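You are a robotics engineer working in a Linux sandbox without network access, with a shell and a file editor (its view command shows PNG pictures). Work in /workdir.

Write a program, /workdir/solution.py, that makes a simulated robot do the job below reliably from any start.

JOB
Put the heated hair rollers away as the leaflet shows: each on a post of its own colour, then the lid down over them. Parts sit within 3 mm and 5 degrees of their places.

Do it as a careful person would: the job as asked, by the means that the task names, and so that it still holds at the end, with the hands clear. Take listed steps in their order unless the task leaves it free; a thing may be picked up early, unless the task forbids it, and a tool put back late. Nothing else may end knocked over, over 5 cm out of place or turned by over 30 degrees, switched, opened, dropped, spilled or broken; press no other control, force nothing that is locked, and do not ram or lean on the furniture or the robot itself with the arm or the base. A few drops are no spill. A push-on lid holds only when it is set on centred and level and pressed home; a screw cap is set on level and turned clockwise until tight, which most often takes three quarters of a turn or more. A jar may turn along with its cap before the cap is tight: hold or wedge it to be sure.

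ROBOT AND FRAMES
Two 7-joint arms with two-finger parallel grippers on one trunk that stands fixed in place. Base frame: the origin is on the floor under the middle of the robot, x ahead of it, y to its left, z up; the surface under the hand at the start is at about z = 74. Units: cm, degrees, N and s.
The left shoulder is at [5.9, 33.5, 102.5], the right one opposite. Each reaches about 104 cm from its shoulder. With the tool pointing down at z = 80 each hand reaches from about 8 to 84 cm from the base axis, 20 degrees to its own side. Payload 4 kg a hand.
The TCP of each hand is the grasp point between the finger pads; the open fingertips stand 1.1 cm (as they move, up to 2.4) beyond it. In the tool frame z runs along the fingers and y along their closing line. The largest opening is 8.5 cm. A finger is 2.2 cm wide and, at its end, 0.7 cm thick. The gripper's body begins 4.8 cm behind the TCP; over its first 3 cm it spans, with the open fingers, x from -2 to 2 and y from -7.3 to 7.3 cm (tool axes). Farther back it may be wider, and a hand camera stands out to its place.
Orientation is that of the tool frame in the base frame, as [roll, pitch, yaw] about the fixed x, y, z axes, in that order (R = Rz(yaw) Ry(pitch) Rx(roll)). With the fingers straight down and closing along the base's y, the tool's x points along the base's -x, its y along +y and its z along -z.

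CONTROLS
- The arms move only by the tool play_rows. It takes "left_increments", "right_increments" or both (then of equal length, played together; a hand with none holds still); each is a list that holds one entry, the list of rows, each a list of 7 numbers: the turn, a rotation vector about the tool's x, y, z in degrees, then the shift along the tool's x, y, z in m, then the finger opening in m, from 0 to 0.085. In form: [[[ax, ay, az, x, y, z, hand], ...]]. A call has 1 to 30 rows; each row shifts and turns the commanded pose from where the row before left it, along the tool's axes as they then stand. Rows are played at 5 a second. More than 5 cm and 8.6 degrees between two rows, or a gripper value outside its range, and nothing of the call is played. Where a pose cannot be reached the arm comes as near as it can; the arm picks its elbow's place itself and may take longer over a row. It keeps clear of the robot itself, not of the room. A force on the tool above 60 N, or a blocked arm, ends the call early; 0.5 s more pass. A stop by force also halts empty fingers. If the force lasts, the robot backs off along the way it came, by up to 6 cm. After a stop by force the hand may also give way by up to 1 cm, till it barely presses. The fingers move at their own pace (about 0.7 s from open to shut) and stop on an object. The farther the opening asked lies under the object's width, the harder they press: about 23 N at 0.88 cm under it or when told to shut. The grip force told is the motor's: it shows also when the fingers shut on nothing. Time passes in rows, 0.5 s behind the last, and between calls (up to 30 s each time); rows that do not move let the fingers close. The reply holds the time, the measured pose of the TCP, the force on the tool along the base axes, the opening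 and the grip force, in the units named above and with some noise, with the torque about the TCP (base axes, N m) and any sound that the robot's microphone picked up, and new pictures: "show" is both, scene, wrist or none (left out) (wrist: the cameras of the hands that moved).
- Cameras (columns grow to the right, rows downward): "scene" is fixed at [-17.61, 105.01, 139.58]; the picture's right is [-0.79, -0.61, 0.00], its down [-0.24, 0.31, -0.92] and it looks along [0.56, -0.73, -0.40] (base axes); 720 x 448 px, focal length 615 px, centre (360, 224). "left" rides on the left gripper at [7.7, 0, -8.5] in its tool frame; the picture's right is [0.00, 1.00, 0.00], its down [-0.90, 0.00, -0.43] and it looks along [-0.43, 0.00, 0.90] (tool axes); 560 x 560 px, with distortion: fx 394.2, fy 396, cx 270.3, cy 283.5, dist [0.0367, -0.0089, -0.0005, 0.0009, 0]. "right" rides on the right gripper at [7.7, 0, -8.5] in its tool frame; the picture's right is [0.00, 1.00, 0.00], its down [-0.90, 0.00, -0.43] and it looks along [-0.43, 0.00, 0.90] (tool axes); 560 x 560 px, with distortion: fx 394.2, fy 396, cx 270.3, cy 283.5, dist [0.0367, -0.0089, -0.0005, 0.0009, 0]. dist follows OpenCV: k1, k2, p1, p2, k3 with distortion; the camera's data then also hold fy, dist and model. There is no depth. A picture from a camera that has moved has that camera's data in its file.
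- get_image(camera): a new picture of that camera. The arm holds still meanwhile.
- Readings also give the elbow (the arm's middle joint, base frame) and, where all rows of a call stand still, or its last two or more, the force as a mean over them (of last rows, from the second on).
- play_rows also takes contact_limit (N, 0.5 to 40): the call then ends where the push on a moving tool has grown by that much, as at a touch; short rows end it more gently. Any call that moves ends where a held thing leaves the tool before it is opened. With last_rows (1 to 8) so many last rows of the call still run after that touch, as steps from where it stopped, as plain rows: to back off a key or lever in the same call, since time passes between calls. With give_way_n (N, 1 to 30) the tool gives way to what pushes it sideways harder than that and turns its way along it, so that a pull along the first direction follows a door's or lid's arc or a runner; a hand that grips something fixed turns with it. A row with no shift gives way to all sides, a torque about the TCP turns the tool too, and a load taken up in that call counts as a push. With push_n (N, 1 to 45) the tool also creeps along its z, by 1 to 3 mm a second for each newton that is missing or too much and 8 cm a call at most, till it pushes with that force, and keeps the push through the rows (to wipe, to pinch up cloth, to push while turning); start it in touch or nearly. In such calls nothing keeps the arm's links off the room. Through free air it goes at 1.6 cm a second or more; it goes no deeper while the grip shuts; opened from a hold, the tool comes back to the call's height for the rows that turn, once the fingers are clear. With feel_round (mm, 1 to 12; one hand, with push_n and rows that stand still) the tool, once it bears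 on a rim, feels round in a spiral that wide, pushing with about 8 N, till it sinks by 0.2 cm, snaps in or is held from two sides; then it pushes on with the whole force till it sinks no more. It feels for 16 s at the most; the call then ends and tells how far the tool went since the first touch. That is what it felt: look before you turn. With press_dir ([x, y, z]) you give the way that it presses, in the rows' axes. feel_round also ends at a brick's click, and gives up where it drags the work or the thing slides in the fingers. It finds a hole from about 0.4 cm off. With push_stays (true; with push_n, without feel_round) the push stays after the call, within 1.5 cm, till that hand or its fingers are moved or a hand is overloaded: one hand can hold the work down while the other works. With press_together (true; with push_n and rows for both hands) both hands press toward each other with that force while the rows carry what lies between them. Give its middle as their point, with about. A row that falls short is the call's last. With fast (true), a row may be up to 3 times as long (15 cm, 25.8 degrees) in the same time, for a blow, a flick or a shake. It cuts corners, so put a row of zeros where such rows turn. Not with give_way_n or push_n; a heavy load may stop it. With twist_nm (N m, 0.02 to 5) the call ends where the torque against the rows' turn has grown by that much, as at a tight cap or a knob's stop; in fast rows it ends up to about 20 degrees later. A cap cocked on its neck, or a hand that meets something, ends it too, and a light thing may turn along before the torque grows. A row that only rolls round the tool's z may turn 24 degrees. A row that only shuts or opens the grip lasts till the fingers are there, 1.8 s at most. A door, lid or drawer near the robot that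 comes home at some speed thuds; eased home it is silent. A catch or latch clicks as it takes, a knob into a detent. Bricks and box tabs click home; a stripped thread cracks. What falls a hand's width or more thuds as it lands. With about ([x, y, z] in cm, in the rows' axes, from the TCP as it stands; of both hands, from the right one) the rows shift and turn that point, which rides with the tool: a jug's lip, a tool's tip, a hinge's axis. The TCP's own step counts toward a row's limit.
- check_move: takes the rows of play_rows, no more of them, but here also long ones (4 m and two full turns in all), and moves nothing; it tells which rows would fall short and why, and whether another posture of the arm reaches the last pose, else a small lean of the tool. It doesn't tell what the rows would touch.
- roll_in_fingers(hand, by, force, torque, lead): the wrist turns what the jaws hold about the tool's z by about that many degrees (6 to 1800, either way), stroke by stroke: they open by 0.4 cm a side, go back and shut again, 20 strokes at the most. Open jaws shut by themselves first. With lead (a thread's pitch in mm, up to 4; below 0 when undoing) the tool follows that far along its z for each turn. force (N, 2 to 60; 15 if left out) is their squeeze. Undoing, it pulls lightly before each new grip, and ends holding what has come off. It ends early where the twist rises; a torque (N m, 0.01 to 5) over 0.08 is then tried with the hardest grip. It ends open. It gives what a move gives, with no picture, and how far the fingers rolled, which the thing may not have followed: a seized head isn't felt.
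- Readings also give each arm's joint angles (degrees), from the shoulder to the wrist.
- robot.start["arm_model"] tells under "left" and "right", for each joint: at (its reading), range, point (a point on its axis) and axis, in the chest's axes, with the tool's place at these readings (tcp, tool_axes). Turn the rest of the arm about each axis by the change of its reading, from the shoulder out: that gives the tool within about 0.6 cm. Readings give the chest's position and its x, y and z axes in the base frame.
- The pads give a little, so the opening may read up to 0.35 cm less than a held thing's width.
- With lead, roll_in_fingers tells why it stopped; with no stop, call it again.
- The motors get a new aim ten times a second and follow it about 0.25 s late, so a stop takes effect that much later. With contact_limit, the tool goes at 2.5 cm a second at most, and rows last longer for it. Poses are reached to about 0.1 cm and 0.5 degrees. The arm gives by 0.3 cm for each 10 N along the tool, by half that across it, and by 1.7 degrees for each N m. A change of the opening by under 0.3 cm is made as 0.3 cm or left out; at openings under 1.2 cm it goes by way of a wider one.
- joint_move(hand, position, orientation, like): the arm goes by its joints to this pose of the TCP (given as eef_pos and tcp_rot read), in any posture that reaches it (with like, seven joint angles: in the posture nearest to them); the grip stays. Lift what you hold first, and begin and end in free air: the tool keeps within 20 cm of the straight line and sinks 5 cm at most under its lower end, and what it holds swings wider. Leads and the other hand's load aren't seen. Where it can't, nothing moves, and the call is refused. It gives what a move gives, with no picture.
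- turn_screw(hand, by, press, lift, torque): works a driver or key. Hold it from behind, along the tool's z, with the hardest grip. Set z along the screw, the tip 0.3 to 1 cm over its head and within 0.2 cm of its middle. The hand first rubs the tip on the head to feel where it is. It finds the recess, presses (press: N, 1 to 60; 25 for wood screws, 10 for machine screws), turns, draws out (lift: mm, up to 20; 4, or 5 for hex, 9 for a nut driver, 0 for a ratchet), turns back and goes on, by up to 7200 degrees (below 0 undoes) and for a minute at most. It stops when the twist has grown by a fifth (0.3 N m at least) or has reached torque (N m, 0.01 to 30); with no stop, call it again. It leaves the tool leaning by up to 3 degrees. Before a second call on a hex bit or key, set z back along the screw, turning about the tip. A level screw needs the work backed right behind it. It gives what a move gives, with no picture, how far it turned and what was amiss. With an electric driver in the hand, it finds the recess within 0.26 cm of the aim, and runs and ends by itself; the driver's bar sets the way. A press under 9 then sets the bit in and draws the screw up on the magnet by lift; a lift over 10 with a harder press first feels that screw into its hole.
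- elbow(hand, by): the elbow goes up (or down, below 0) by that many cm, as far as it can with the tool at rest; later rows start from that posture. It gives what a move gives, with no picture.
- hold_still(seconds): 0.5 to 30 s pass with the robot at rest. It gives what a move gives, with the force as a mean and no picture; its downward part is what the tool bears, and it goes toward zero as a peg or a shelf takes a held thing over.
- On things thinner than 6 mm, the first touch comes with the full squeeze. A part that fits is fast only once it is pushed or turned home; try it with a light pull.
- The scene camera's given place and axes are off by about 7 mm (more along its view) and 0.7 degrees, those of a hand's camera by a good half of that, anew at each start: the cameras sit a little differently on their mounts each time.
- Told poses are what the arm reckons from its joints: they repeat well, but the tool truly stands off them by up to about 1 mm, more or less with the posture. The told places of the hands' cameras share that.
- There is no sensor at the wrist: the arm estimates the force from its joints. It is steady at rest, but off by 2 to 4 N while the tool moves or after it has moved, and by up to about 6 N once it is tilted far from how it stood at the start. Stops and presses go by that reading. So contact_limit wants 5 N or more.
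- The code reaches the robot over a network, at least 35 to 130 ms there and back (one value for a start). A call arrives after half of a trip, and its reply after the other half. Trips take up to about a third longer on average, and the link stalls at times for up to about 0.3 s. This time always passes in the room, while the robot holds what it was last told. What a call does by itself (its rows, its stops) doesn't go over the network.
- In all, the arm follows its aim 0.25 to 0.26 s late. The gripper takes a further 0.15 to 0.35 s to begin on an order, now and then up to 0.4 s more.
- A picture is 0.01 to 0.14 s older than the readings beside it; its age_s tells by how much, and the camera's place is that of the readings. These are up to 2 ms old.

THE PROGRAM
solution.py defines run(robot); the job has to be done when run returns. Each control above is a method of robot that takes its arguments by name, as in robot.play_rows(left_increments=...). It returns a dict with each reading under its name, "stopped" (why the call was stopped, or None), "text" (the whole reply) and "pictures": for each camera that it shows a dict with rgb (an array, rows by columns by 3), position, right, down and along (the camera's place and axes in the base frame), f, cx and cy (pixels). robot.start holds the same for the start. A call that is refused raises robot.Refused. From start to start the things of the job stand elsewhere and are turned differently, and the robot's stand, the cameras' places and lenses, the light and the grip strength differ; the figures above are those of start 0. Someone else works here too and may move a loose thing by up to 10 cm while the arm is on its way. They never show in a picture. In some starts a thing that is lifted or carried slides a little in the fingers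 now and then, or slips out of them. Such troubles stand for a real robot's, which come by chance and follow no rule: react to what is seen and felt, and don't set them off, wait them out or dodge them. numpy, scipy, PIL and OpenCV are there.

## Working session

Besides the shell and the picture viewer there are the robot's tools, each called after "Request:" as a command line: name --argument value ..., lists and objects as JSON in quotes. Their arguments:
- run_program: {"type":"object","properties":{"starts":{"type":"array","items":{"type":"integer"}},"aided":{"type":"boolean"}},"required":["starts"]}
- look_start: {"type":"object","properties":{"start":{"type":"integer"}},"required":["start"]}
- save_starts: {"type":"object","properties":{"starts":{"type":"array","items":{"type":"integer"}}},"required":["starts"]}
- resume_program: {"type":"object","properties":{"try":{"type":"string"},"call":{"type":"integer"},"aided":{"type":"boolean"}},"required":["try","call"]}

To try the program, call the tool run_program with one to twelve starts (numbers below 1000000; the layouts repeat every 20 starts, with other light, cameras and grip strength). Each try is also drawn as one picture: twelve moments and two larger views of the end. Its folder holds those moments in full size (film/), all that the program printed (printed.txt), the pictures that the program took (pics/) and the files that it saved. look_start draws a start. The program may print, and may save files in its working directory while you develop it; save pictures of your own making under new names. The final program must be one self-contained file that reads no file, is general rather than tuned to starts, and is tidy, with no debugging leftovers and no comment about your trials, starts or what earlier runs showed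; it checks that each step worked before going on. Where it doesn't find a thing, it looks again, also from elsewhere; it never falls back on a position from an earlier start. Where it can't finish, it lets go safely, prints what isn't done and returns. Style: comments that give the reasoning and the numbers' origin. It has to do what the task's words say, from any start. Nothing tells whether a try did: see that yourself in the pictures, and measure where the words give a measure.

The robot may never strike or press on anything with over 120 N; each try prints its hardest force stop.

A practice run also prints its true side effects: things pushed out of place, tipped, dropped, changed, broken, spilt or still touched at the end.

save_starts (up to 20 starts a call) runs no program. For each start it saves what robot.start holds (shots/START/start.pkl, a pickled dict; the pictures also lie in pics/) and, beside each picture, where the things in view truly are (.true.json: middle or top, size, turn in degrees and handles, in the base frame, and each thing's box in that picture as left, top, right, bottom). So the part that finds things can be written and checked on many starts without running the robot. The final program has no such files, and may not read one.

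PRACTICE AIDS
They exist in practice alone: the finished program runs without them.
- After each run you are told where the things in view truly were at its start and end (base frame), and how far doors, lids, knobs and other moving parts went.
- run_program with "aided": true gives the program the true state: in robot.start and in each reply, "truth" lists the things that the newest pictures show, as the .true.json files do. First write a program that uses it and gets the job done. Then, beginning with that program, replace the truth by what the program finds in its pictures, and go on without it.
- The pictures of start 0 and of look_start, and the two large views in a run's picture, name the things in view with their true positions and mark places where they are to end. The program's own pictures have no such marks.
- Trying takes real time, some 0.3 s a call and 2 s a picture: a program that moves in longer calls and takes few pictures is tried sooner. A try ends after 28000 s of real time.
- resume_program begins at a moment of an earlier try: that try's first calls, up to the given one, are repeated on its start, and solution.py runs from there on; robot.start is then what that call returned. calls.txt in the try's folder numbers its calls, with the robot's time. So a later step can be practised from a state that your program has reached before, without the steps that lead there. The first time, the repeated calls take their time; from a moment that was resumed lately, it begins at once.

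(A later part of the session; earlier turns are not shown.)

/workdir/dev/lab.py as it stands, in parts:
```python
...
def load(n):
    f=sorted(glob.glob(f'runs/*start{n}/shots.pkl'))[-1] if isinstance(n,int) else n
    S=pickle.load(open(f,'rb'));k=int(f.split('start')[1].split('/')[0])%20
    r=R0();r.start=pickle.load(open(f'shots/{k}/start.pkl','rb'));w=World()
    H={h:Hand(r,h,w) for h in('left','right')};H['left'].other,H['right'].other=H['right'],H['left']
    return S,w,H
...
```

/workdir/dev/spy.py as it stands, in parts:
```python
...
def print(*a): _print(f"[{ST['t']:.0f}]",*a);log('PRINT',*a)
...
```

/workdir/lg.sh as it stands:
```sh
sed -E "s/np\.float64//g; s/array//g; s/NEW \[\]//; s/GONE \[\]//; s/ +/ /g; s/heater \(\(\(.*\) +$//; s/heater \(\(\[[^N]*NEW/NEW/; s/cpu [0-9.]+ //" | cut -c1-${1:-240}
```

```bash
cd /workdir && chmod +x lg.sh && head -24 runs/012_start84/log.txt | ./lg.sh 330;  for s in 83 86; do echo "--- $s"; grep -v "^  c\|steer" runs/012_start$s/log.txt | sed -n '/DROP/,$p' | tail -n 30 | ./lg.sh 170; done
```

```text
 c1 2.1 elbow l n=0 [47.18, 26.97, 109.47] [179.9, 0.1, -179.9] F [-1.3, -1.5, 0.4] w 8.51 [-17 17 -35 80 10 86 162] ['left hand out of reach, approached as far as the arm can: row 1']
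 c2 3.0 elbow r n=0 [24.31, -62.78, 115.64] [180.0, 0.0, 180.0] F [-0.2, -0.2, 0.1] w 8.51 [ -60 5 -2 81 0 94 -122] ['right hand out of reach, approached as far as the arm can: row 1']
 c3 4.0 play_ l n=2 [47.16, 26.95, 115.98] [179.9, 0.2, -179.9] F [2.3, -0.5, 1.0] w 8.51 [-15 17 -35 68 10 97 163] 
 c6 6.0 play_ r n=1 [24.3, -62.75, 116.01] [180.0, 0.0, 180.0] F [0.6, -0.1, -0.1] w 8.51 [ -60 5 -2 80 0 95 -122] 
view 0 work left ['heater', 'lid'] posts [] rollers 2 missing 11 NEW ['pu[45.3 6.2 77.1]e1.0', 'te[79.1 19.2 78.1]e0.6'] 
view 1 work right [] posts [] rollers 0 missing 11 heater (([58.94, 10.29, 75.04]), 0.6) 
view 2 find_room left ['heater', 'lid'] posts [] rollers 2 missing 11 heater (([58.86, 10.33, 75. ]), 0.6) 
view 3 find_room right [] posts [] rollers 0 missing 11 heater (([58.86, 10.33, 75. ]), 0.6) 
PRINT the right arm finds no way to the side; planning anew
PRINT the right arm finds no way to the side; planning anew
PRINT the right arm finds no way to the side; planning anew
PRINT the right arm finds no way to the side; planning anew
PRINT the right arm finds no way to the side; planning anew
PRINT the right arm finds no way to the side; planning anew
PRINT the right arm finds no way to the side; planning anew
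PRINT the right arm finds no way to the side; planning anew
PRINT the right arm finds no way to the side; planning anew
PRINT the right arm finds no way to the side; planning anew
PRINT the right arm finds no way to the side; planning anew
PRINT the right arm finds no way to the side; planning anew
PRINT the right arm finds no way to the side; planning anew
PRINT the right arm finds no way to the side; planning anew
PRINT the right arm finds no way to the side; planning anew
PRINT the right arm finds no way to the side; planning anew
--- 83
view 73 take left [] posts [] rollers 1 missing 0 heater (([63.54, 17.43, 74.99]), -82.3) 
view 74 take left [] posts [] rollers 1 missing 0 heater (([63.54, 17.43, 74.99]), -82.3) 
taken [64.71 3.97 78.08] err[ 0.01 -0.03 -0.02] tilt 0
held: slid [ 0.06 -0.02 0.08] swung 0.8 err[ 0.04 -0.07 0.04] tilt 1
view 75 lower left ['heater'] posts [1, 2, 3, 4, 5] rollers 1 missing 1 heater (([63.43, 17.36, 75.04]), -82.3) 
held: slid [ 0.06 -0.02 0.08] swung 0.8 err[ 0.03 -0.01 0.02] tilt 1
view 76 lower left ['heater'] posts [1, 2, 3, 5] rollers 1 missing 1 heater (([63.45, 17.35, 75.06]), -82.3) 
short -0.04
view 77 onto_post left ['heater'] posts [0, 1, 2, 3, 4, 5, 6] rollers 1 missing 0 heater (([63.43, 17.35, 75.02]), -82.3) 
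view 78 look_at left ['heater', 'lid'] posts [0, 1, 2, 3, 4, 5, 6] rollers 1 missing 5 NEW ['piL[80.9 30.1 76.5]e0.6'] 
view 79 look_at left ['heater', 'lid'] posts [0, 1, 2, 3, 4, 5, 6] rollers 0 missing 5 heater (([63.35, 17.37, 74.99]), -82.2) 
view 80 look_at left ['heater', 'lid'] posts [] rollers 0 missing 5 heater (([63.39, 17.25, 74.98]), -82.2) 
view 81 look_at left ['heater'] posts [0, 1, 4, 5] rollers 0 missing 5 heater (([63.48, 17.33, 74.97]), -82.1) 
view 82 look_at left [] posts [] rollers 0 missing 5 heater (([63.48, 17.33, 74.97]), -82.1) 
view 83 look_at right [] posts [] rollers 3 missing 2 NEW ['te[ 74. -12.2 78.1]e1.0', 'te[ 65.9 -20.5 78.1]e1.0', 'te[ 70.6 -23.3 78.1]e1.0'] 
view 84 look_at left [] posts [] rollers 0 missing 2 heater (([63.48, 17.33, 74.97]), -82.1) 
view 85 look_at right [] posts [] rollers 4 missing 0 NEW ['te[49.8 -7.1 77.1]e1.0', 'te[ 51. -11.1 77.1]e1.0'] 
inspect pink [80.94 30.08 76.48] False 0.6486190438519657
view 86 look_at left ['heater'] posts [] rollers 1 missing 0 heater (([63.37, 17.36, 74.99]), -82.2) 
 -> 1.6486190438519657
view 87 look_at left ['heater', 'lid'] posts [0, 1, 2, 3, 4, 5, 6] rollers 1 missing 5 NEW ['piL[80.9 30.1 76.5]e0.6'] 
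view 88 look_at left ['heater', 'lid'] posts [0, 1, 2, 3, 4, 5, 6] rollers 0 missing 5 heater (([63.37, 17.38, 74.99]), -82.2) 
view 89 look_at left ['heater', 'lid'] posts [] rollers 1 missing 5 heater (([63.41, 17.27, 74.98]), -82.2) 
view 90 look_at left ['heater'] posts [0, 1, 4, 5] rollers 0 missing 5 heater (([63.49, 17.39, 74.99]), -82.1) 
view 91 look_at left [] posts [] rollers 0 missing 5 heater (([63.49, 17.39, 74.99]), -82.1) 
view 92 look_at right [] posts [] rollers 3 missing 2 NEW ['te[ 65.9 -20.5 78.1]e1.0', 'te[ 74. -12.2 78.1]e1.0', 'te[ 70.6 -23.3 78.1]e1.0'] 
view 93 look_at left [] posts [] rollers 0 missing 2 heater (([63.49, 17.39, 74.99]), -82.1) 
view 94 look_at right [] posts [] rollers 4 missing 0 NEW ['te[49.7 -7.1 77.1]e1.0', 'te[ 51. -11.1 77.1]e1.0'] 
PRINT Not done: 1 pink, 5 teal roller(s) not on their posts; the lid is not seen down.
PRINT views 95
--- 86
held: slid [-0.06 -0.03 0.04] swung 0.4 err[ 0.11 0.05 -0.09] tilt 89
view 101 lower right [] posts [] rollers 0 missing 1 heater (([58.57, 19.91, 75.04]), 0.0) 
short -0.06
view 102 onto_table right [] posts [] rollers 1 missing 0 heater (([58.57, 19.91, 75.04]), 0.0) 
== teal [52.48 -2.2 76.12] lying -177 proof 1.3 right ('post', 'stand', 'lay') side -45 1.4 1.0 cost 15.2
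view 103 take right [] posts [] rollers 2 missing 0 heater (([58.57, 19.91, 75.04]), 0.0) 
view 104 take right [] posts [] rollers 2 missing 0 heater (([58.57, 19.91, 75.04]), 0.0) 
taken [52.51 -2.25 76.12] err[ 0.11 -0.05 0.02] tilt 89
held: slid [ 0.05 -0.08 -0.05] swung 0.7 err[ 0.05 -0.01 -0.12] tilt 1
view 105 lower right ['heater'] posts [0, 2, 3, 4, 6, 8, 10] rollers 0 missing 1 heater (([58.55, 19.93, 75.02]), 0.1) 
held: slid [ 0.04 -0.06 -0.04] swung 0.6 err[ 0.05 -0.08 -0.1 ] tilt 1
view 106 lower right ['heater'] posts [2, 3, 4, 6, 8, 10] rollers 0 missing 1 heater (([58.56, 19.92, 75.03]), -0.0) 
short -0.10
view 107 onto_post right ['heater'] posts [0, 1, 2, 3, 4, 5, 6, 7, 8, 9, 10] rollers 0 missing 0 heater (([58.55, 19.92, 75.02]), 0.1) 
view 108 look_at left ['heater'] posts [0, 1, 2, 4, 5, 8, 9, 10, 12] rollers 1 missing 0 NEW ['teL[63.4 4.8 76.1]e0.0'] 
inspect teal [63.39 4.79 76.12] False 0.0
view 109 look_at left ['heater'] posts [0, 4] rollers 1 missing 0 heater (([58.58, 20.04, 74.99]), 0.1) 
 -> 0.0
inspect teal [63.3 4.8 76.13] False 0.0
view 110 look_at right ['heater'] posts [4, 8, 9] rollers 1 missing 0 heater (([58.65, 20.09, 75.06]), -0.1) 
 -> 0.7620188560645391
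view 111 look_at left ['heater'] posts [0, 1, 2, 3, 4, 5, 8, 9, 10, 12] rollers 1 missing 0 NEW ['teL[63.4 4.8 76.1]e0.0'] 
inspect teal [63.38 4.78 76.13] False 0.0
view 112 look_at left ['heater'] posts [0, 4, 8] rollers 1 missing 0 heater (([58.59, 20.03, 75.01]), 0.1) 
 -> 0.0
inspect teal [63.33 4.78 76.13] False 0.0
view 113 look_at right ['heater'] posts [4, 8, 9] rollers 1 missing 0 heater (([58.65, 20.11, 75.06]), -0.1) 
 -> 0.7680044432753155
PRINT Not done: 1 teal roller(s) not on their posts; the lid is not seen down.
PRINT views 114
```

View /workdir/runs/012_start84/film.png

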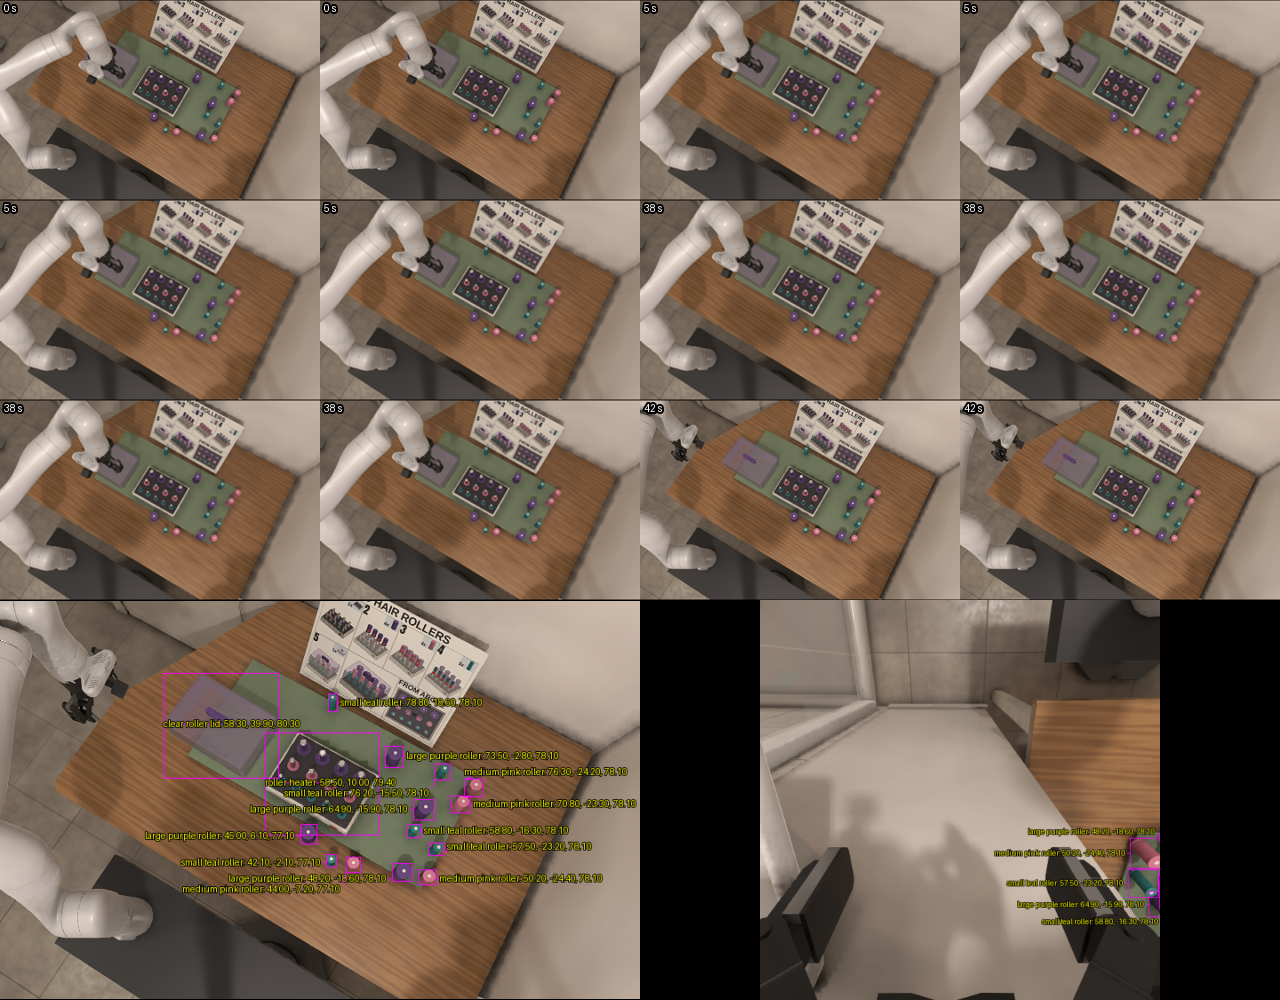

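```bash
cd /workdir && export OMP_NUM_THREADS=1 && python - <<'EOF'
import pickle,glob,re
for k in range(20):
    s=pickle.load(open(f'shots/{k}/start.pkl','rb'));print(k,s['left_eef_pos'],s['right_eef_pos'],s['right_joint angles'])
EOF
for f in runs/01*/log.txt; do echo -n "$f "; grep -m1 "elbow r" $f | cut -c1-110; done; du -sh shots runs
```

```text
0 [50.59, 19.87, 105.37] [46.02, -28.91, 102.65] [-43.0, 38.8, -85.6, 92.2, 38.9, 85.5, 135.1]
1 [52.37, 34.6, 102.02] [51.77, -16.45, 102.16] [-4.8, 31.2, -42.0, 77.0, 20.6, 79.3, 143.4]
2 [51.75, 16.59, 101.59] [47.67, -26.14, 105.6] [-35.1, 33.6, -76.1, 84.5, 32.6, 86.9, 139.6]
3 [42.61, 17.27, 111.02] [48.91, -23.68, 103.5] [-26.6, 31.4, -64.1, 84.5, 28.3, 81.6, 141.9]
4 [41.91, 18.95, 111.31] [50.02, -21.34, 101.11] [-18.8, 31.4, -54.9, 84.6, 25.9, 77.4, 142.2]
5 [45.37, 7.17, 107.87] [48.62, -39.61, 104.65] [29.7, 22.9, 57.1, 87.2, -19.4, 80.3, -151.5]
6 [46.77, 27.7, 104.36] [44.56, -11.35, 110.11] [13.0, 19.6, -24.2, 74.3, 7.9, 87.8, 143.8]
7 [52.95, 12.25, 102.72] [45.77, -29.41, 108.89] [-43.3, 30.4, -80.5, 83.5, 30.0, 90.7, 144.8]
8 [46.55, 28.01, 103.89] [50.01, -21.31, 105.99] [-16.9, 28.2, -52.2, 77.9, 22.0, 84.3, 146.0]
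9 [43.24, 15.71, 105.71] [41.99, -18.71, 111.09] [-14.1, 14.9, -47.3, 82.2, 10.9, 87.5, 147.3]
10 [51.34, 17.77, 100.6] [48.49, -24.59, 101.92] [-30.0, 33.3, -68.1, 87.8, 31.2, 80.0, 139.7]
11 [50.47, 20.29, 104.94] [43.54, -14.87, 105.99] [0.0, 18.4, -35.5, 85.5, 10.7, 79.5, 143.9]
12 [51.83, 16.29, 103.67] [41.01, -20.79, 110.52] [-33.0, 20.4, -73.5, 85.6, 19.6, 88.3, 140.0]
13 [47.63, 26.25, 101.85] [50.56, -19.95, 101.39] [-10.3, 28.5, -42.3, 82.7, 19.4, 76.2, 146.9]
14 [51.54, 17.21, 103.36] [41.02, -20.84, 111.28] [-28.9, 16.3, -64.0, 84.5, 14.6, 88.1, 145.5]
15 [45.31, 7.91, 106.76] [49.04, -34.11, 101.52] [42.7, 28.7, 68.7, 91.8, -27.2, 78.3, -150.8]
16 [45.79, 29.27, 107.43] [44.06, -13.16, 110.01] [5.3, 18.8, -32.2, 76.8, 9.9, 87.2, 143.4]
17 [41.87, 19.03, 110.61] [51.33, -17.76, 102.38] [-8.5, 31.1, -45.8, 78.3, 22.2, 79.7, 143.0]
18 [45.35, 7.47, 110.69] [45.79, -29.32, 105.62] [-44.0, 35.3, -84.8, 88.5, 35.2, 88.1, 139.2]
19 [53.08, 11.59, 101.77] [41.36, -20.13, 108.85] [-30.7, 21.6, -72.1, 87.5, 20.5, 85.8, 138.4]
runs/010_start60/log.txt   c2    2.7 elbow r n=0  [41.23, -20.3, 108.5] [180.0, 0.1, -180.0] F [1.2, 0.3, 1.3] w 8.51 [-19  14 -49  89 
runs/010_start62/log.txt   c2    3.3 elbow r n=0  [47.68, -26.1, 105.88] [180.0, 0.1, -180.0] F [0.3, -1.7, -1.1] w 8.53 [-17  20 -37  
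runs/010_start66/log.txt   c2    3.6 elbow r n=0  [44.31, -12.55, 107.17] [179.8, 0.0, 179.9] F [-0.2, 0.6, 0.9] w 8.51 [ 10  19 -26  8
runs/010_start68/log.txt   c2    3.4 elbow r n=0  [43.33, -15.36, 108.56] [-180.0, 0.0, 180.0] F [1.2, -1.2, 0.8] w 8.51 [  8  15 -23  
runs/010_start69/log.txt   c2    3.0 elbow r n=0  [45.29, -30.07, 107.83] [-179.9, 0.0, -180.0] F [0.1, -0.8, 0.5] w 8.52 [-32  17 -49 
runs/010_start71/log.txt   c2    3.0 elbow r n=0  [43.14, -15.87, 106.88] [-180.0, 0.0, 180.0] F [1.0, -0.2, 0.5] w 8.52 [  4  16 -27  
runs/011_start72/log.txt   c2    3.5 elbow r n=0  [42.41, -17.84, 109.01] [-180.0, 0.1, 180.0] F [-0.3, 0.2, -0.7] w 8.52 [-11  16 -46 
runs/011_start74/log.txt   c2    1.9 elbow r n=0  [43.12, -15.9, 110.55] [180.0, 0.0, -180.0] F [0.6, -0.4, 0.9] w 8.53 [  0  16 -34  8
runs/011_start75/log.txt   c2    3.5 elbow r n=0  [42.87, -33.49, 108.32] [-180.0, 0.1, -180.0] F [0.5, -0.1, 0.5] w 8.51 [132 -11 127 
runs/011_start76/log.txt   c2    2.9 elbow r n=0  [43.79, -13.95, 109.74] [180.0, 0.2, -179.9] F [-0.2, 0.3, -1.7] w 8.51 [ 14  16 -17 
runs/011_start77/log.txt   c2    2.4 elbow r n=0  [43.91, -13.69, 110.65] [-180.0, 0.2, 179.9] F [-0.1, 0.0, 0.1] w 8.52 [  5  18 -31  
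runs/011_start78/log.txt   c2    4.8 elbow r n=0  [47.93, -25.64, 106.6] [179.9, 0.1, 180.0] F [-0.2, -0.9, 0.6] w 8.53 [  5  16  -6  8
runs/012_start81/log.txt   c2    2.7 elbow r n=0  [52.25, -14.92, 101.61] [179.8, 0.1, -179.9] F [0.9, -0.8, -0.5] w 8.52 [ 13  28 -14 
runs/012_start82/log.txt   c2    3.3 elbow r n=0  [45.25, -30.07, 110.19] [-180.0, 0.0, -179.9] F [0.7, -0.3, -0.2] w 8.51 [-27  15 -41
runs/012_start83/log.txt   c2    4.5 elbow r n=0  [46.02, -28.95, 104.0] [-180.0, 0.1, -179.9] F [-0.2, -0.3, -0.1] w 8.53 [-18  16 -32
runs/012_start84/log.txt   c2    3.0 elbow r n=0  [24.31, -62.78, 115.64] [180.0, 0.0, 180.0] F [-0.2, -0.2, 0.1] w 8.51 [ -60    5   -
runs/012_start86/log.txt   c2    3.5 elbow r n=0  [44.73, -10.74, 105.8] [180.0, 0.1, 179.9] F [0.6, 0.5, -1.0] w 8.53 [ 20  20 -14  81
runs/012_start87/log.txt   c2    3.3 elbow r n=0  [46.91, -27.34, 105.7] [180.0, -0.1, 180.0] F [0.7, -0.8, -0.2] w 8.52 [-17  18 -34  
80M	shots
1.7G	runs
```

Request:
save_starts --starts '[84,104,124,144,164,100,101,102,103,105,106,107,108,109,110,111,112,113,114,115]'

```text
shots/84: start.pkl, pics/000_scene.true.json, pics/000_right.true.json, pics/000_left.true.json
shots/104: start.pkl, pics/000_scene.true.json, pics/000_right.true.json, pics/000_left.true.json
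shots/124: start.pkl, pics/000_scene.true.json, pics/000_right.true.json, pics/000_left.true.json
shots/144: start.pkl, pics/000_scene.true.json, pics/000_right.true.json, pics/000_left.true.json
shots/164: start.pkl, pics/000_scene.true.json, pics/000_right.true.json, pics/000_left.true.json
shots/100: start.pkl, pics/000_scene.true.json, pics/000_right.true.json, pics/000_left.true.json
shots/101: start.pkl, pics/000_scene.true.json, pics/000_right.true.json, pics/000_left.true.json
shots/102: start.pkl, pics/000_scene.true.json, pics/000_right.true.json, pics/000_left.true.json
shots/103: start.pkl, pics/000_scene.true.json, pics/000_right.true.json, pics/000_left.true.json
shots/105: start.pkl, pics/000_scene.true.json, pics/000_right.true.json, pics/000_left.true.json
shots/106: start.pkl, pics/000_scene.true.json, pics/000_right.true.json, pics/000_left.true.json
shots/107: start.pkl, pics/000_scene.true.json, pics/000_right.true.json, pics/000_left.true.json
shots/108: start.pkl, pics/000_scene.true.json, pics/000_right.true.json, pics/000_left.true.json
shots/109: start.pkl, pics/000_scene.true.json, pics/000_right.true.json, pics/000_left.true.json
shots/110: start.pkl, pics/000_scene.true.json, pics/000_right.true.json, pics/000_left.true.json
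shots/111: start.pkl, pics/000_scene.true.json, pics/000_right.true.json, pics/000_left.true.json
shots/112: start.pkl, pics/000_scene.true.json, pics/000_right.true.json, pics/000_left.true.json
shots/113: start.pkl, pics/000_scene.true.json, pics/000_right.true.json, pics/000_left.true.json
shots/114: start.pkl, pics/000_scene.true.json, pics/000_right.true.json, pics/000_left.true.json
shots/115: start.pkl, pics/000_scene.true.json, pics/000_right.true.json, pics/000_left.true.json
```

Request:
save_starts --starts '[116,117,118,119,120,121,122,123,125,126,127,128,129,130,131,132,133,134,135,136]'

```text
shots/116: start.pkl, pics/000_scene.true.json, pics/000_right.true.json, pics/000_left.true.json
shots/117: start.pkl, pics/000_scene.true.json, pics/000_right.true.json, pics/000_left.true.json
shots/118: start.pkl, pics/000_scene.true.json, pics/000_right.true.json, pics/000_left.true.json
shots/119: start.pkl, pics/000_scene.true.json, pics/000_right.true.json, pics/000_left.true.json
shots/120: start.pkl, pics/000_scene.true.json, pics/000_right.true.json, pics/000_left.true.json
shots/121: start.pkl, pics/000_scene.true.json, pics/000_right.true.json, pics/000_left.true.json
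shots/122: start.pkl, pics/000_scene.true.json, pics/000_right.true.json, pics/000_left.true.json
shots/123: start.pkl, pics/000_scene.true.json, pics/000_right.true.json, pics/000_left.true.json
shots/125: start.pkl, pics/000_scene.true.json, pics/000_right.true.json, pics/000_left.true.json
shots/126: start.pkl, pics/000_scene.true.json, pics/000_right.true.json, pics/000_left.true.json
shots/127: start.pkl, pics/000_scene.true.json, pics/000_right.true.json, pics/000_left.true.json
shots/128: start.pkl, pics/000_scene.true.json, pics/000_right.true.json, pics/000_left.true.json
shots/129: start.pkl, pics/000_scene.true.json, pics/000_right.true.json, pics/000_left.true.json
shots/130: start.pkl, pics/000_scene.true.json, pics/000_right.true.json, pics/000_left.true.json
shots/131: start.pkl, pics/000_scene.true.json, pics/000_right.true.json, pics/000_left.true.json
shots/132: start.pkl, pics/000_scene.true.json, pics/000_right.true.json, pics/000_left.true.json
shots/133: start.pkl, pics/000_scene.true.json, pics/000_right.true.json, pics/000_left.true.json
shots/134: start.pkl, pics/000_scene.true.json, pics/000_right.true.json, pics/000_left.true.json
shots/135: start.pkl, pics/000_scene.true.json, pics/000_right.true.json, pics/000_left.true.json
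shots/136: start.pkl, pics/000_scene.true.json, pics/000_right.true.json, pics/000_left.true.json
```

Request:
save_starts --starts '[137,138,139,140,141,142,143,145,146,147,148,149,150,151,152,153,154,155,156,157]'

```text
shots/137: start.pkl, pics/000_scene.true.json, pics/000_right.true.json, pics/000_left.true.json
shots/138: start.pkl, pics/000_scene.true.json, pics/000_right.true.json, pics/000_left.true.json
shots/139: start.pkl, pics/000_scene.true.json, pics/000_right.true.json, pics/000_left.true.json
shots/140: start.pkl, pics/000_scene.true.json, pics/000_right.true.json, pics/000_left.true.json
shots/141: start.pkl, pics/000_scene.true.json, pics/000_right.true.json, pics/000_left.true.json
shots/142: start.pkl, pics/000_scene.true.json, pics/000_right.true.json, pics/000_left.true.json
shots/143: start.pkl, pics/000_scene.true.json, pics/000_right.true.json, pics/000_left.true.json
shots/145: start.pkl, pics/000_scene.true.json, pics/000_right.true.json, pics/000_left.true.json
shots/146: start.pkl, pics/000_scene.true.json, pics/000_right.true.json, pics/000_left.true.json
shots/147: start.pkl, pics/000_scene.true.json, pics/000_right.true.json, pics/000_left.true.json
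shots/148: start.pkl, pics/000_scene.true.json, pics/000_right.true.json, pics/000_left.true.json
shots/149: start.pkl, pics/000_scene.true.json, pics/000_right.true.json, pics/000_left.true.json
shots/150: start.pkl, pics/000_scene.true.json, pics/000_right.true.json, pics/000_left.true.json
shots/151: start.pkl, pics/000_scene.true.json, pics/000_right.true.json, pics/000_left.true.json
shots/152: start.pkl, pics/000_scene.true.json, pics/000_right.true.json, pics/000_left.true.json
shots/153: start.pkl, pics/000_scene.true.json, pics/000_right.true.json, pics/000_left.true.json
shots/154: start.pkl, pics/000_scene.true.json, pics/000_right.true.json, pics/000_left.true.json
shots/155: start.pkl, pics/000_scene.true.json, pics/000_right.true.json, pics/000_left.true.json
shots/156: start.pkl, pics/000_scene.true.json, pics/000_right.true.json, pics/000_left.true.json
shots/157: start.pkl, pics/000_scene.true.json, pics/000_right.true.json, pics/000_left.true.json
```

Request:
save_starts --starts '[158,159,160,161,162,163,165,166,167,168,169,170,171,172,173,174,175,176,177,178]'

```text
shots/158: start.pkl, pics/000_scene.true.json, pics/000_right.true.json, pics/000_left.true.json
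shots/159: start.pkl, pics/000_scene.true.json, pics/000_right.true.json, pics/000_left.true.json
shots/160: start.pkl, pics/000_scene.true.json, pics/000_right.true.json, pics/000_left.true.json
shots/161: start.pkl, pics/000_scene.true.json, pics/000_right.true.json, pics/000_left.true.json
shots/162: start.pkl, pics/000_scene.true.json, pics/000_right.true.json, pics/000_left.true.json
shots/163: start.pkl, pics/000_scene.true.json, pics/000_right.true.json, pics/000_left.true.json
shots/165: start.pkl, pics/000_scene.true.json, pics/000_right.true.json, pics/000_left.true.json
shots/166: start.pkl, pics/000_scene.true.json, pics/000_right.true.json, pics/000_left.true.json
shots/167: start.pkl, pics/000_scene.true.json, pics/000_right.true.json, pics/000_left.true.json
shots/168: start.pkl, pics/000_scene.true.json, pics/000_right.true.json, pics/000_left.true.json
shots/169: start.pkl, pics/000_scene.true.json, pics/000_right.true.json, pics/000_left.true.json
shots/170: start.pkl, pics/000_scene.true.json, pics/000_right.true.json, pics/000_left.true.json
shots/171: start.pkl, pics/000_scene.true.json, pics/000_right.true.json, pics/000_left.true.json
shots/172: start.pkl, pics/000_scene.true.json, pics/000_right.true.json, pics/000_left.true.json
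shots/173: start.pkl, pics/000_scene.true.json, pics/000_right.true.json, pics/000_left.true.json
shots/174: start.pkl, pics/000_scene.true.json, pics/000_right.true.json, pics/000_left.true.json
shots/175: start.pkl, pics/000_scene.true.json, pics/000_right.true.json, pics/000_left.true.json
shots/176: start.pkl, pics/000_scene.true.json, pics/000_right.true.json, pics/000_left.true.json
shots/177: start.pkl, pics/000_scene.true.json, pics/000_right.true.json, pics/000_left.true.json
shots/178: start.pkl, pics/000_scene.true.json, pics/000_right.true.json, pics/000_left.true.json
```

```bash
cd /workdir && python - <<'EOF'
import pickle,glob,numpy as np
A=[]
for f in glob.glob('shots/*/start.pkl'):
    s=pickle.load(open(f,'rb'));A.append([int(f.split('/')[1])]+s['left_eef_pos']+s['right_eef_pos']+s['left_tcp_rot']+s['right_tcp_rot']+s['left_joint angles']+s['right_joint angles'])
A=np.array(sorted(A));np.set_printoptions(precision=0,suppress=True,linewidth=220)
print(len(A));print(A.min(0));print(A.max(0))
odd=(A[:,1]<38)|(A[:,4]<38)|(A[:,5]<-42)|(A[:,2]>42)|(A[:,2]<3)|(A[:,5]>-3)|(np.abs(A[:,[9,12]]).min(1)<175)
print(A[odd])
EOF
cat dev/fake.py dev/fk.sh | head -80
```

```text
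100
[   0.   37.    4.  100.   24.  -63.  101. -180.   -0. -180. -180.   -0. -180.  -43.   10.  -82.   42.  -29.   72. -154.  -60.  -39.  -90.   67.  -27.   74. -158.]
[178.  54.  38. 111.  53.  -7. 117. 180.   0. 180. 180.   0. 180.  40.  38.  65.  93.  37. 101. 171. 124.  39.  79.  96.  39.  98. 153.]
[[  84.   47.   27.  109.   24.  -63.  116.  180.    0. -180.  180.    0.  180.  -34.   27.  -69.   80.   25.   90.  148.  -60.    5.   -2.   81.    0.   94. -122.]
 [ 142.   37.    4.  106.   45.  -30.  108. -180.    0.  180. -180.    0.  180.   40.   16.   -4.   85.    1.   79.  136.  -45.   33.  -84.   86.   33.   90.  142.]
 [ 144.   43.   16.  109.   24.  -63.  117. -180.    0. -180. -180.    0. -180.    3.   15.  -28.   83.    7.   84.  149.  -34.    5.   28.   79.   -2.   97. -118.]
 [ 175.   45.   11.  105.   53.  -48.  103.  180.    0. -180.  180.    0. -180.    8.   22.  -32.   82.   11.   80.  140.   12.   32.   53.   76.  -25.   84. -141.]]
"""kinematic stand-in for the robot, to exercise the planner"""
import sys,pickle,json,glob,time
for f in 'a_head b_geometry c_arm d_world f_hand g_plan'.split(): exec(compile(open(f'src/{f}.py').read(),f,'exec'))
np.set_printoptions(precision=1,suppress=True,linewidth=200)
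class Fake:
    class Refused(Exception): pass
    def __init__(s,start):
        s.start=start;s.arm={h:Arm(start,h) for h in('left','right')};s.q={h:np.array([start[h+'_joint angles']],float) for h in s.arm}
        s.cmd={h:s.arm[h].forward(s.q[h])[2][0] for h in s.arm};s.op={h:8.5 for h in s.arm};s.t=0;s.jm=0;s.start=dict(start,**s.reply())
    def reply(s):
        r=dict(stopped=None,text='')
        for h in s.arm:
            r[h+'_eef_pos']=s.cmd[h].p.copy();r[h+'_tcp_rot']=Rotation.from_matrix(np.array(s.cmd[h].R)).as_euler('xyz',degrees=True);r[h+'_joint angles']=s.q[h][0];r[h+'_opening']=s.op[h];r[h+'_wrist_force']=[0,0,0]
        return r
    def play_rows(s,left_increments=None,right_increments=None,**kw):
        h='left' if left_increments else 'right'
        for r in (left_increments or right_increments)[0]:
            r=np.array(r);assert norm(r[:3])<8.6 and norm(r[3:6])<.05,r
            s.cmd[h]=s.cmd[h]@nudge(np.r_[r[3:6]*100,r[:3]]);s.q[h]=s.arm[h].follow(s.q[h],s.cmd[h]);s.op[h]=r[6]*100;s.t+=.2
        s.t+=.6;return s.reply()
    def elbow(s,hand,by):
        a=s.arm[hand];s.q[hand]=a.follow(a.rough_postures(join(s.cmd[hand]),0,s.q[hand][0,5]),s.cmd[hand]);s.t+=2;return s.reply()
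    def joint_move(s,hand,position,orientation,like):
        s.t+=np.abs(s.q[hand]-like).max()/20+1;s.jm+=1;s.q[hand]=np.array([like]);s.cmd[hand]=Pose(position,Rotation.from_euler('xyz',orientation,degrees=True).as_matrix());return s.reply()
def things(s):
    T={}
    for f in glob.glob(f'shots/{s}/pics/*.true.json'):
        for t in json.load(open(f))['things']: T[t['name'],tuple(t['centre'])]=t
    return list(T.values())
def fill(w,T):
    w.loose=[]
    for t in T:
        c=np.array(t['centre'])
        if t['name']=='roller board': w.board=Pose([c[0],c[1],74]);w.leaflet=(c[1]-21.2,c[1]+21.2)
    if w.board is None: w.board=Pose([68,10,74]);w.leaflet=(-10,32.3)
    for t in T:
        c=np.array(t['centre'])
        if t['name']=='roller heater': w.heater=Pose([c[0],c[1],t['foot_top_z'][0]],turns(Z,t['yaw']+90))@Pose([.12,0,0])
        elif 'lid' in t['name']: w.lid=Pose([c[0],c[1],t['foot_top_z'][0]],turns(Z,t['yaw']+90))
        elif t['name'].endswith('roller'):
            k=[k for k in KINDS if k.name in t['name']][0]
            if t['tilt']<45: R=np.eye(3)
            else:
                d=c-w.board.p;e=np.abs(d[:2])-BOARD[:2]/2;out=heading(d*(X if e[0]>e[1] else Y));R=lying(out+wrap(t['yaw']-out,90));c[2]=74+k.radius
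            w.loose.append(Roller(k,Pose(c,R)))
DBG={}
def sim(s,verbose=True):
    r=Fake(pickle.load(open(f'shots/{s}/start.pkl','rb')));w=World();fill(w,things(s))
    H=[Hand(r,n,w) for n in('left','right')];H[0].other,H[1].other=H[1],H[0];t0=time.time();log=[]
    for h in H: h.read(r.elbow(h.name,10))
    for n in range(22):
        kind=next((k for k in KINDS if w.free_posts(k) and any(o.kind is k for o in w.loose)),None)
        if kind is None: break
        p=plan_move(w,H,kind)
        if p is None: log.append('NOPLAN '+kind.name+str([o.pose.p for o in w.loose if o.kind is kind]));w.loose=[o for o in w.loose if o.kind is not kind];continue
        h=p.hand;DBG.update(locals());h.other.park();h.set_jaws(p.grip.width+WIDER_TO_TAKE)
        tools,c=pick_stances(w,p.roller,p.grip)
        for k,(c1,i) in enumerate(islice(h.choices(tools,c),6)):
            T=tools[i];down=line(backed_off(T),T);up=line(T,T.raised_to(CLEAR+7))
            if h.travel(backed_off(T),down,up): break
        else: log.append('NOROUTE pick');DBG.update(locals());break
        h.play(down);h.set_jaws(p.grip.width);w.loose.remove(p.roller);h.load=[Roller(p.roller.kind,p.grip.tool.inverse()).solid()]
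        sp,su=places(w,H,p.roller.kind,p.aims[0]);tools,c=drop_stances(w,sp,su,p.grip)
        for k2,(c2,i) in enumerate(islice(h.choices(tools,c),6)):
            D=tools[i];down=line(h.lifted(D),D);up=line(D,backed_off(D))
            if h.travel(h.lifted(D),down,up): break
        else: log.append('NOROUTE place');break
        h.play(down);h.set_jaws(p.grip.width+WIDER_TO_LEAVE);h.load=[];h.play(up)
        j=i//len(SPINS)
        if p.aims[0]=='post': w.free_posts(kind)[j].filled=True
        else: w.loose.append(Roller(p.roller.kind,sp[j]))
        log.append(f"{p.roller.kind.name[:2]}{'' if p.roller.upright() else 'L'}>{p.aims[0]}:{h.name[0]}{angle(p.grip.tool.z,-Z):.0f}{'E' if p.grip.width>6 else ''}({c1:.0f},{c2:.0f}){'!'*(k+k2)}"+(str(sp[j].p[:2]) if p.aims[0]!='post' else ''))
    print(s,f'cpu {time.time()-t0:.0f} t {r.t:.0f} jm {r.jm}',' '.join(log),flush=True)
if __name__=='__main__':
    for s in eval(sys.argv[1]):
        try: sim(s)
        except Mishap as e: print(s,e,DBG["log"])
export OMP_NUM_THREADS=1; python dev/fake.py "range(0,10)" > view/f0.txt 2>&1 & python dev/fake.py "range(10,20)" > view/f1.txt 2>&1; wait; cat view/f0.txt view/f1.txt | sed -E 's/ [a-z]{2}>post:[lr][0-9]+\([0-9]+,[0-9]+\)( |$)/ . /g; s/ [a-z]{2}>post:[lr][0-9]+\([0-9]+,[0-9]+\)( |$)/ . /g'
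```

```bash
cd /workdir && ls shots/84/pics && python - <<'EOF'
import cv2,numpy as np
ims=[cv2.imread(f'shots/{k}/pics/000_right.png') for k in (84,144,175)]
cv2.imwrite('view/a.jpg',np.hstack(ims))
EOF
cat shots/84/pics/000_right.json | head -c 900; python - <<'EOF'
import json,glob
for k in range(20):
    for t in json.load(open(f'/workdir/shots/{k}/pics/000_scene.true.json'))['things']:
        if 'board' in t['name']: print(k,t['centre'][:2],end='; ')
EOF
```

```text
000_left.json
000_left.png
000_left.true.json
000_right.json
000_right.png
000_right.true.json
000_scene.json
000_scene.png
000_scene.true.json
{"position": [16.72, -62.87, 124.16], "right": [-0.0032, 1.0, 0.0009], "down": [0.9036, 0.0026, 0.4285], "along": [0.4285, 0.0022, -0.9036], "f": 394.2, "cx": 270.3, "cy": 283.5, "fy": 396.0, "dist": [0.0367, -0.0089, -0.0005, 0.0009, 0], "model": "radial", "age_s": 0.024}0 [64.0, 10.0]; 1 [64.0, 15.0]; 2 [64.0, 5.0]; 4 [64.0, 10.0]; 5 [64.0, 5.0]; 6 [64.0, 20.0]; 7 [64.0, 5.0]; 8 [64.0, 15.0]; 9 [64.0, 5.0]; 10 [64.0, 0.0]; 11 [64.0, 15.0]; 12 [64.0, 10.0]; 13 [64.0, 20.0]; 14 [64.0, 20.0]; 15 [64.0, 0.0]; 16 [64.0, 10.0]; 17 [64.0, 10.0]; 18 [64.0, 5.0]; 19 [64.0, 10.0]; 
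```

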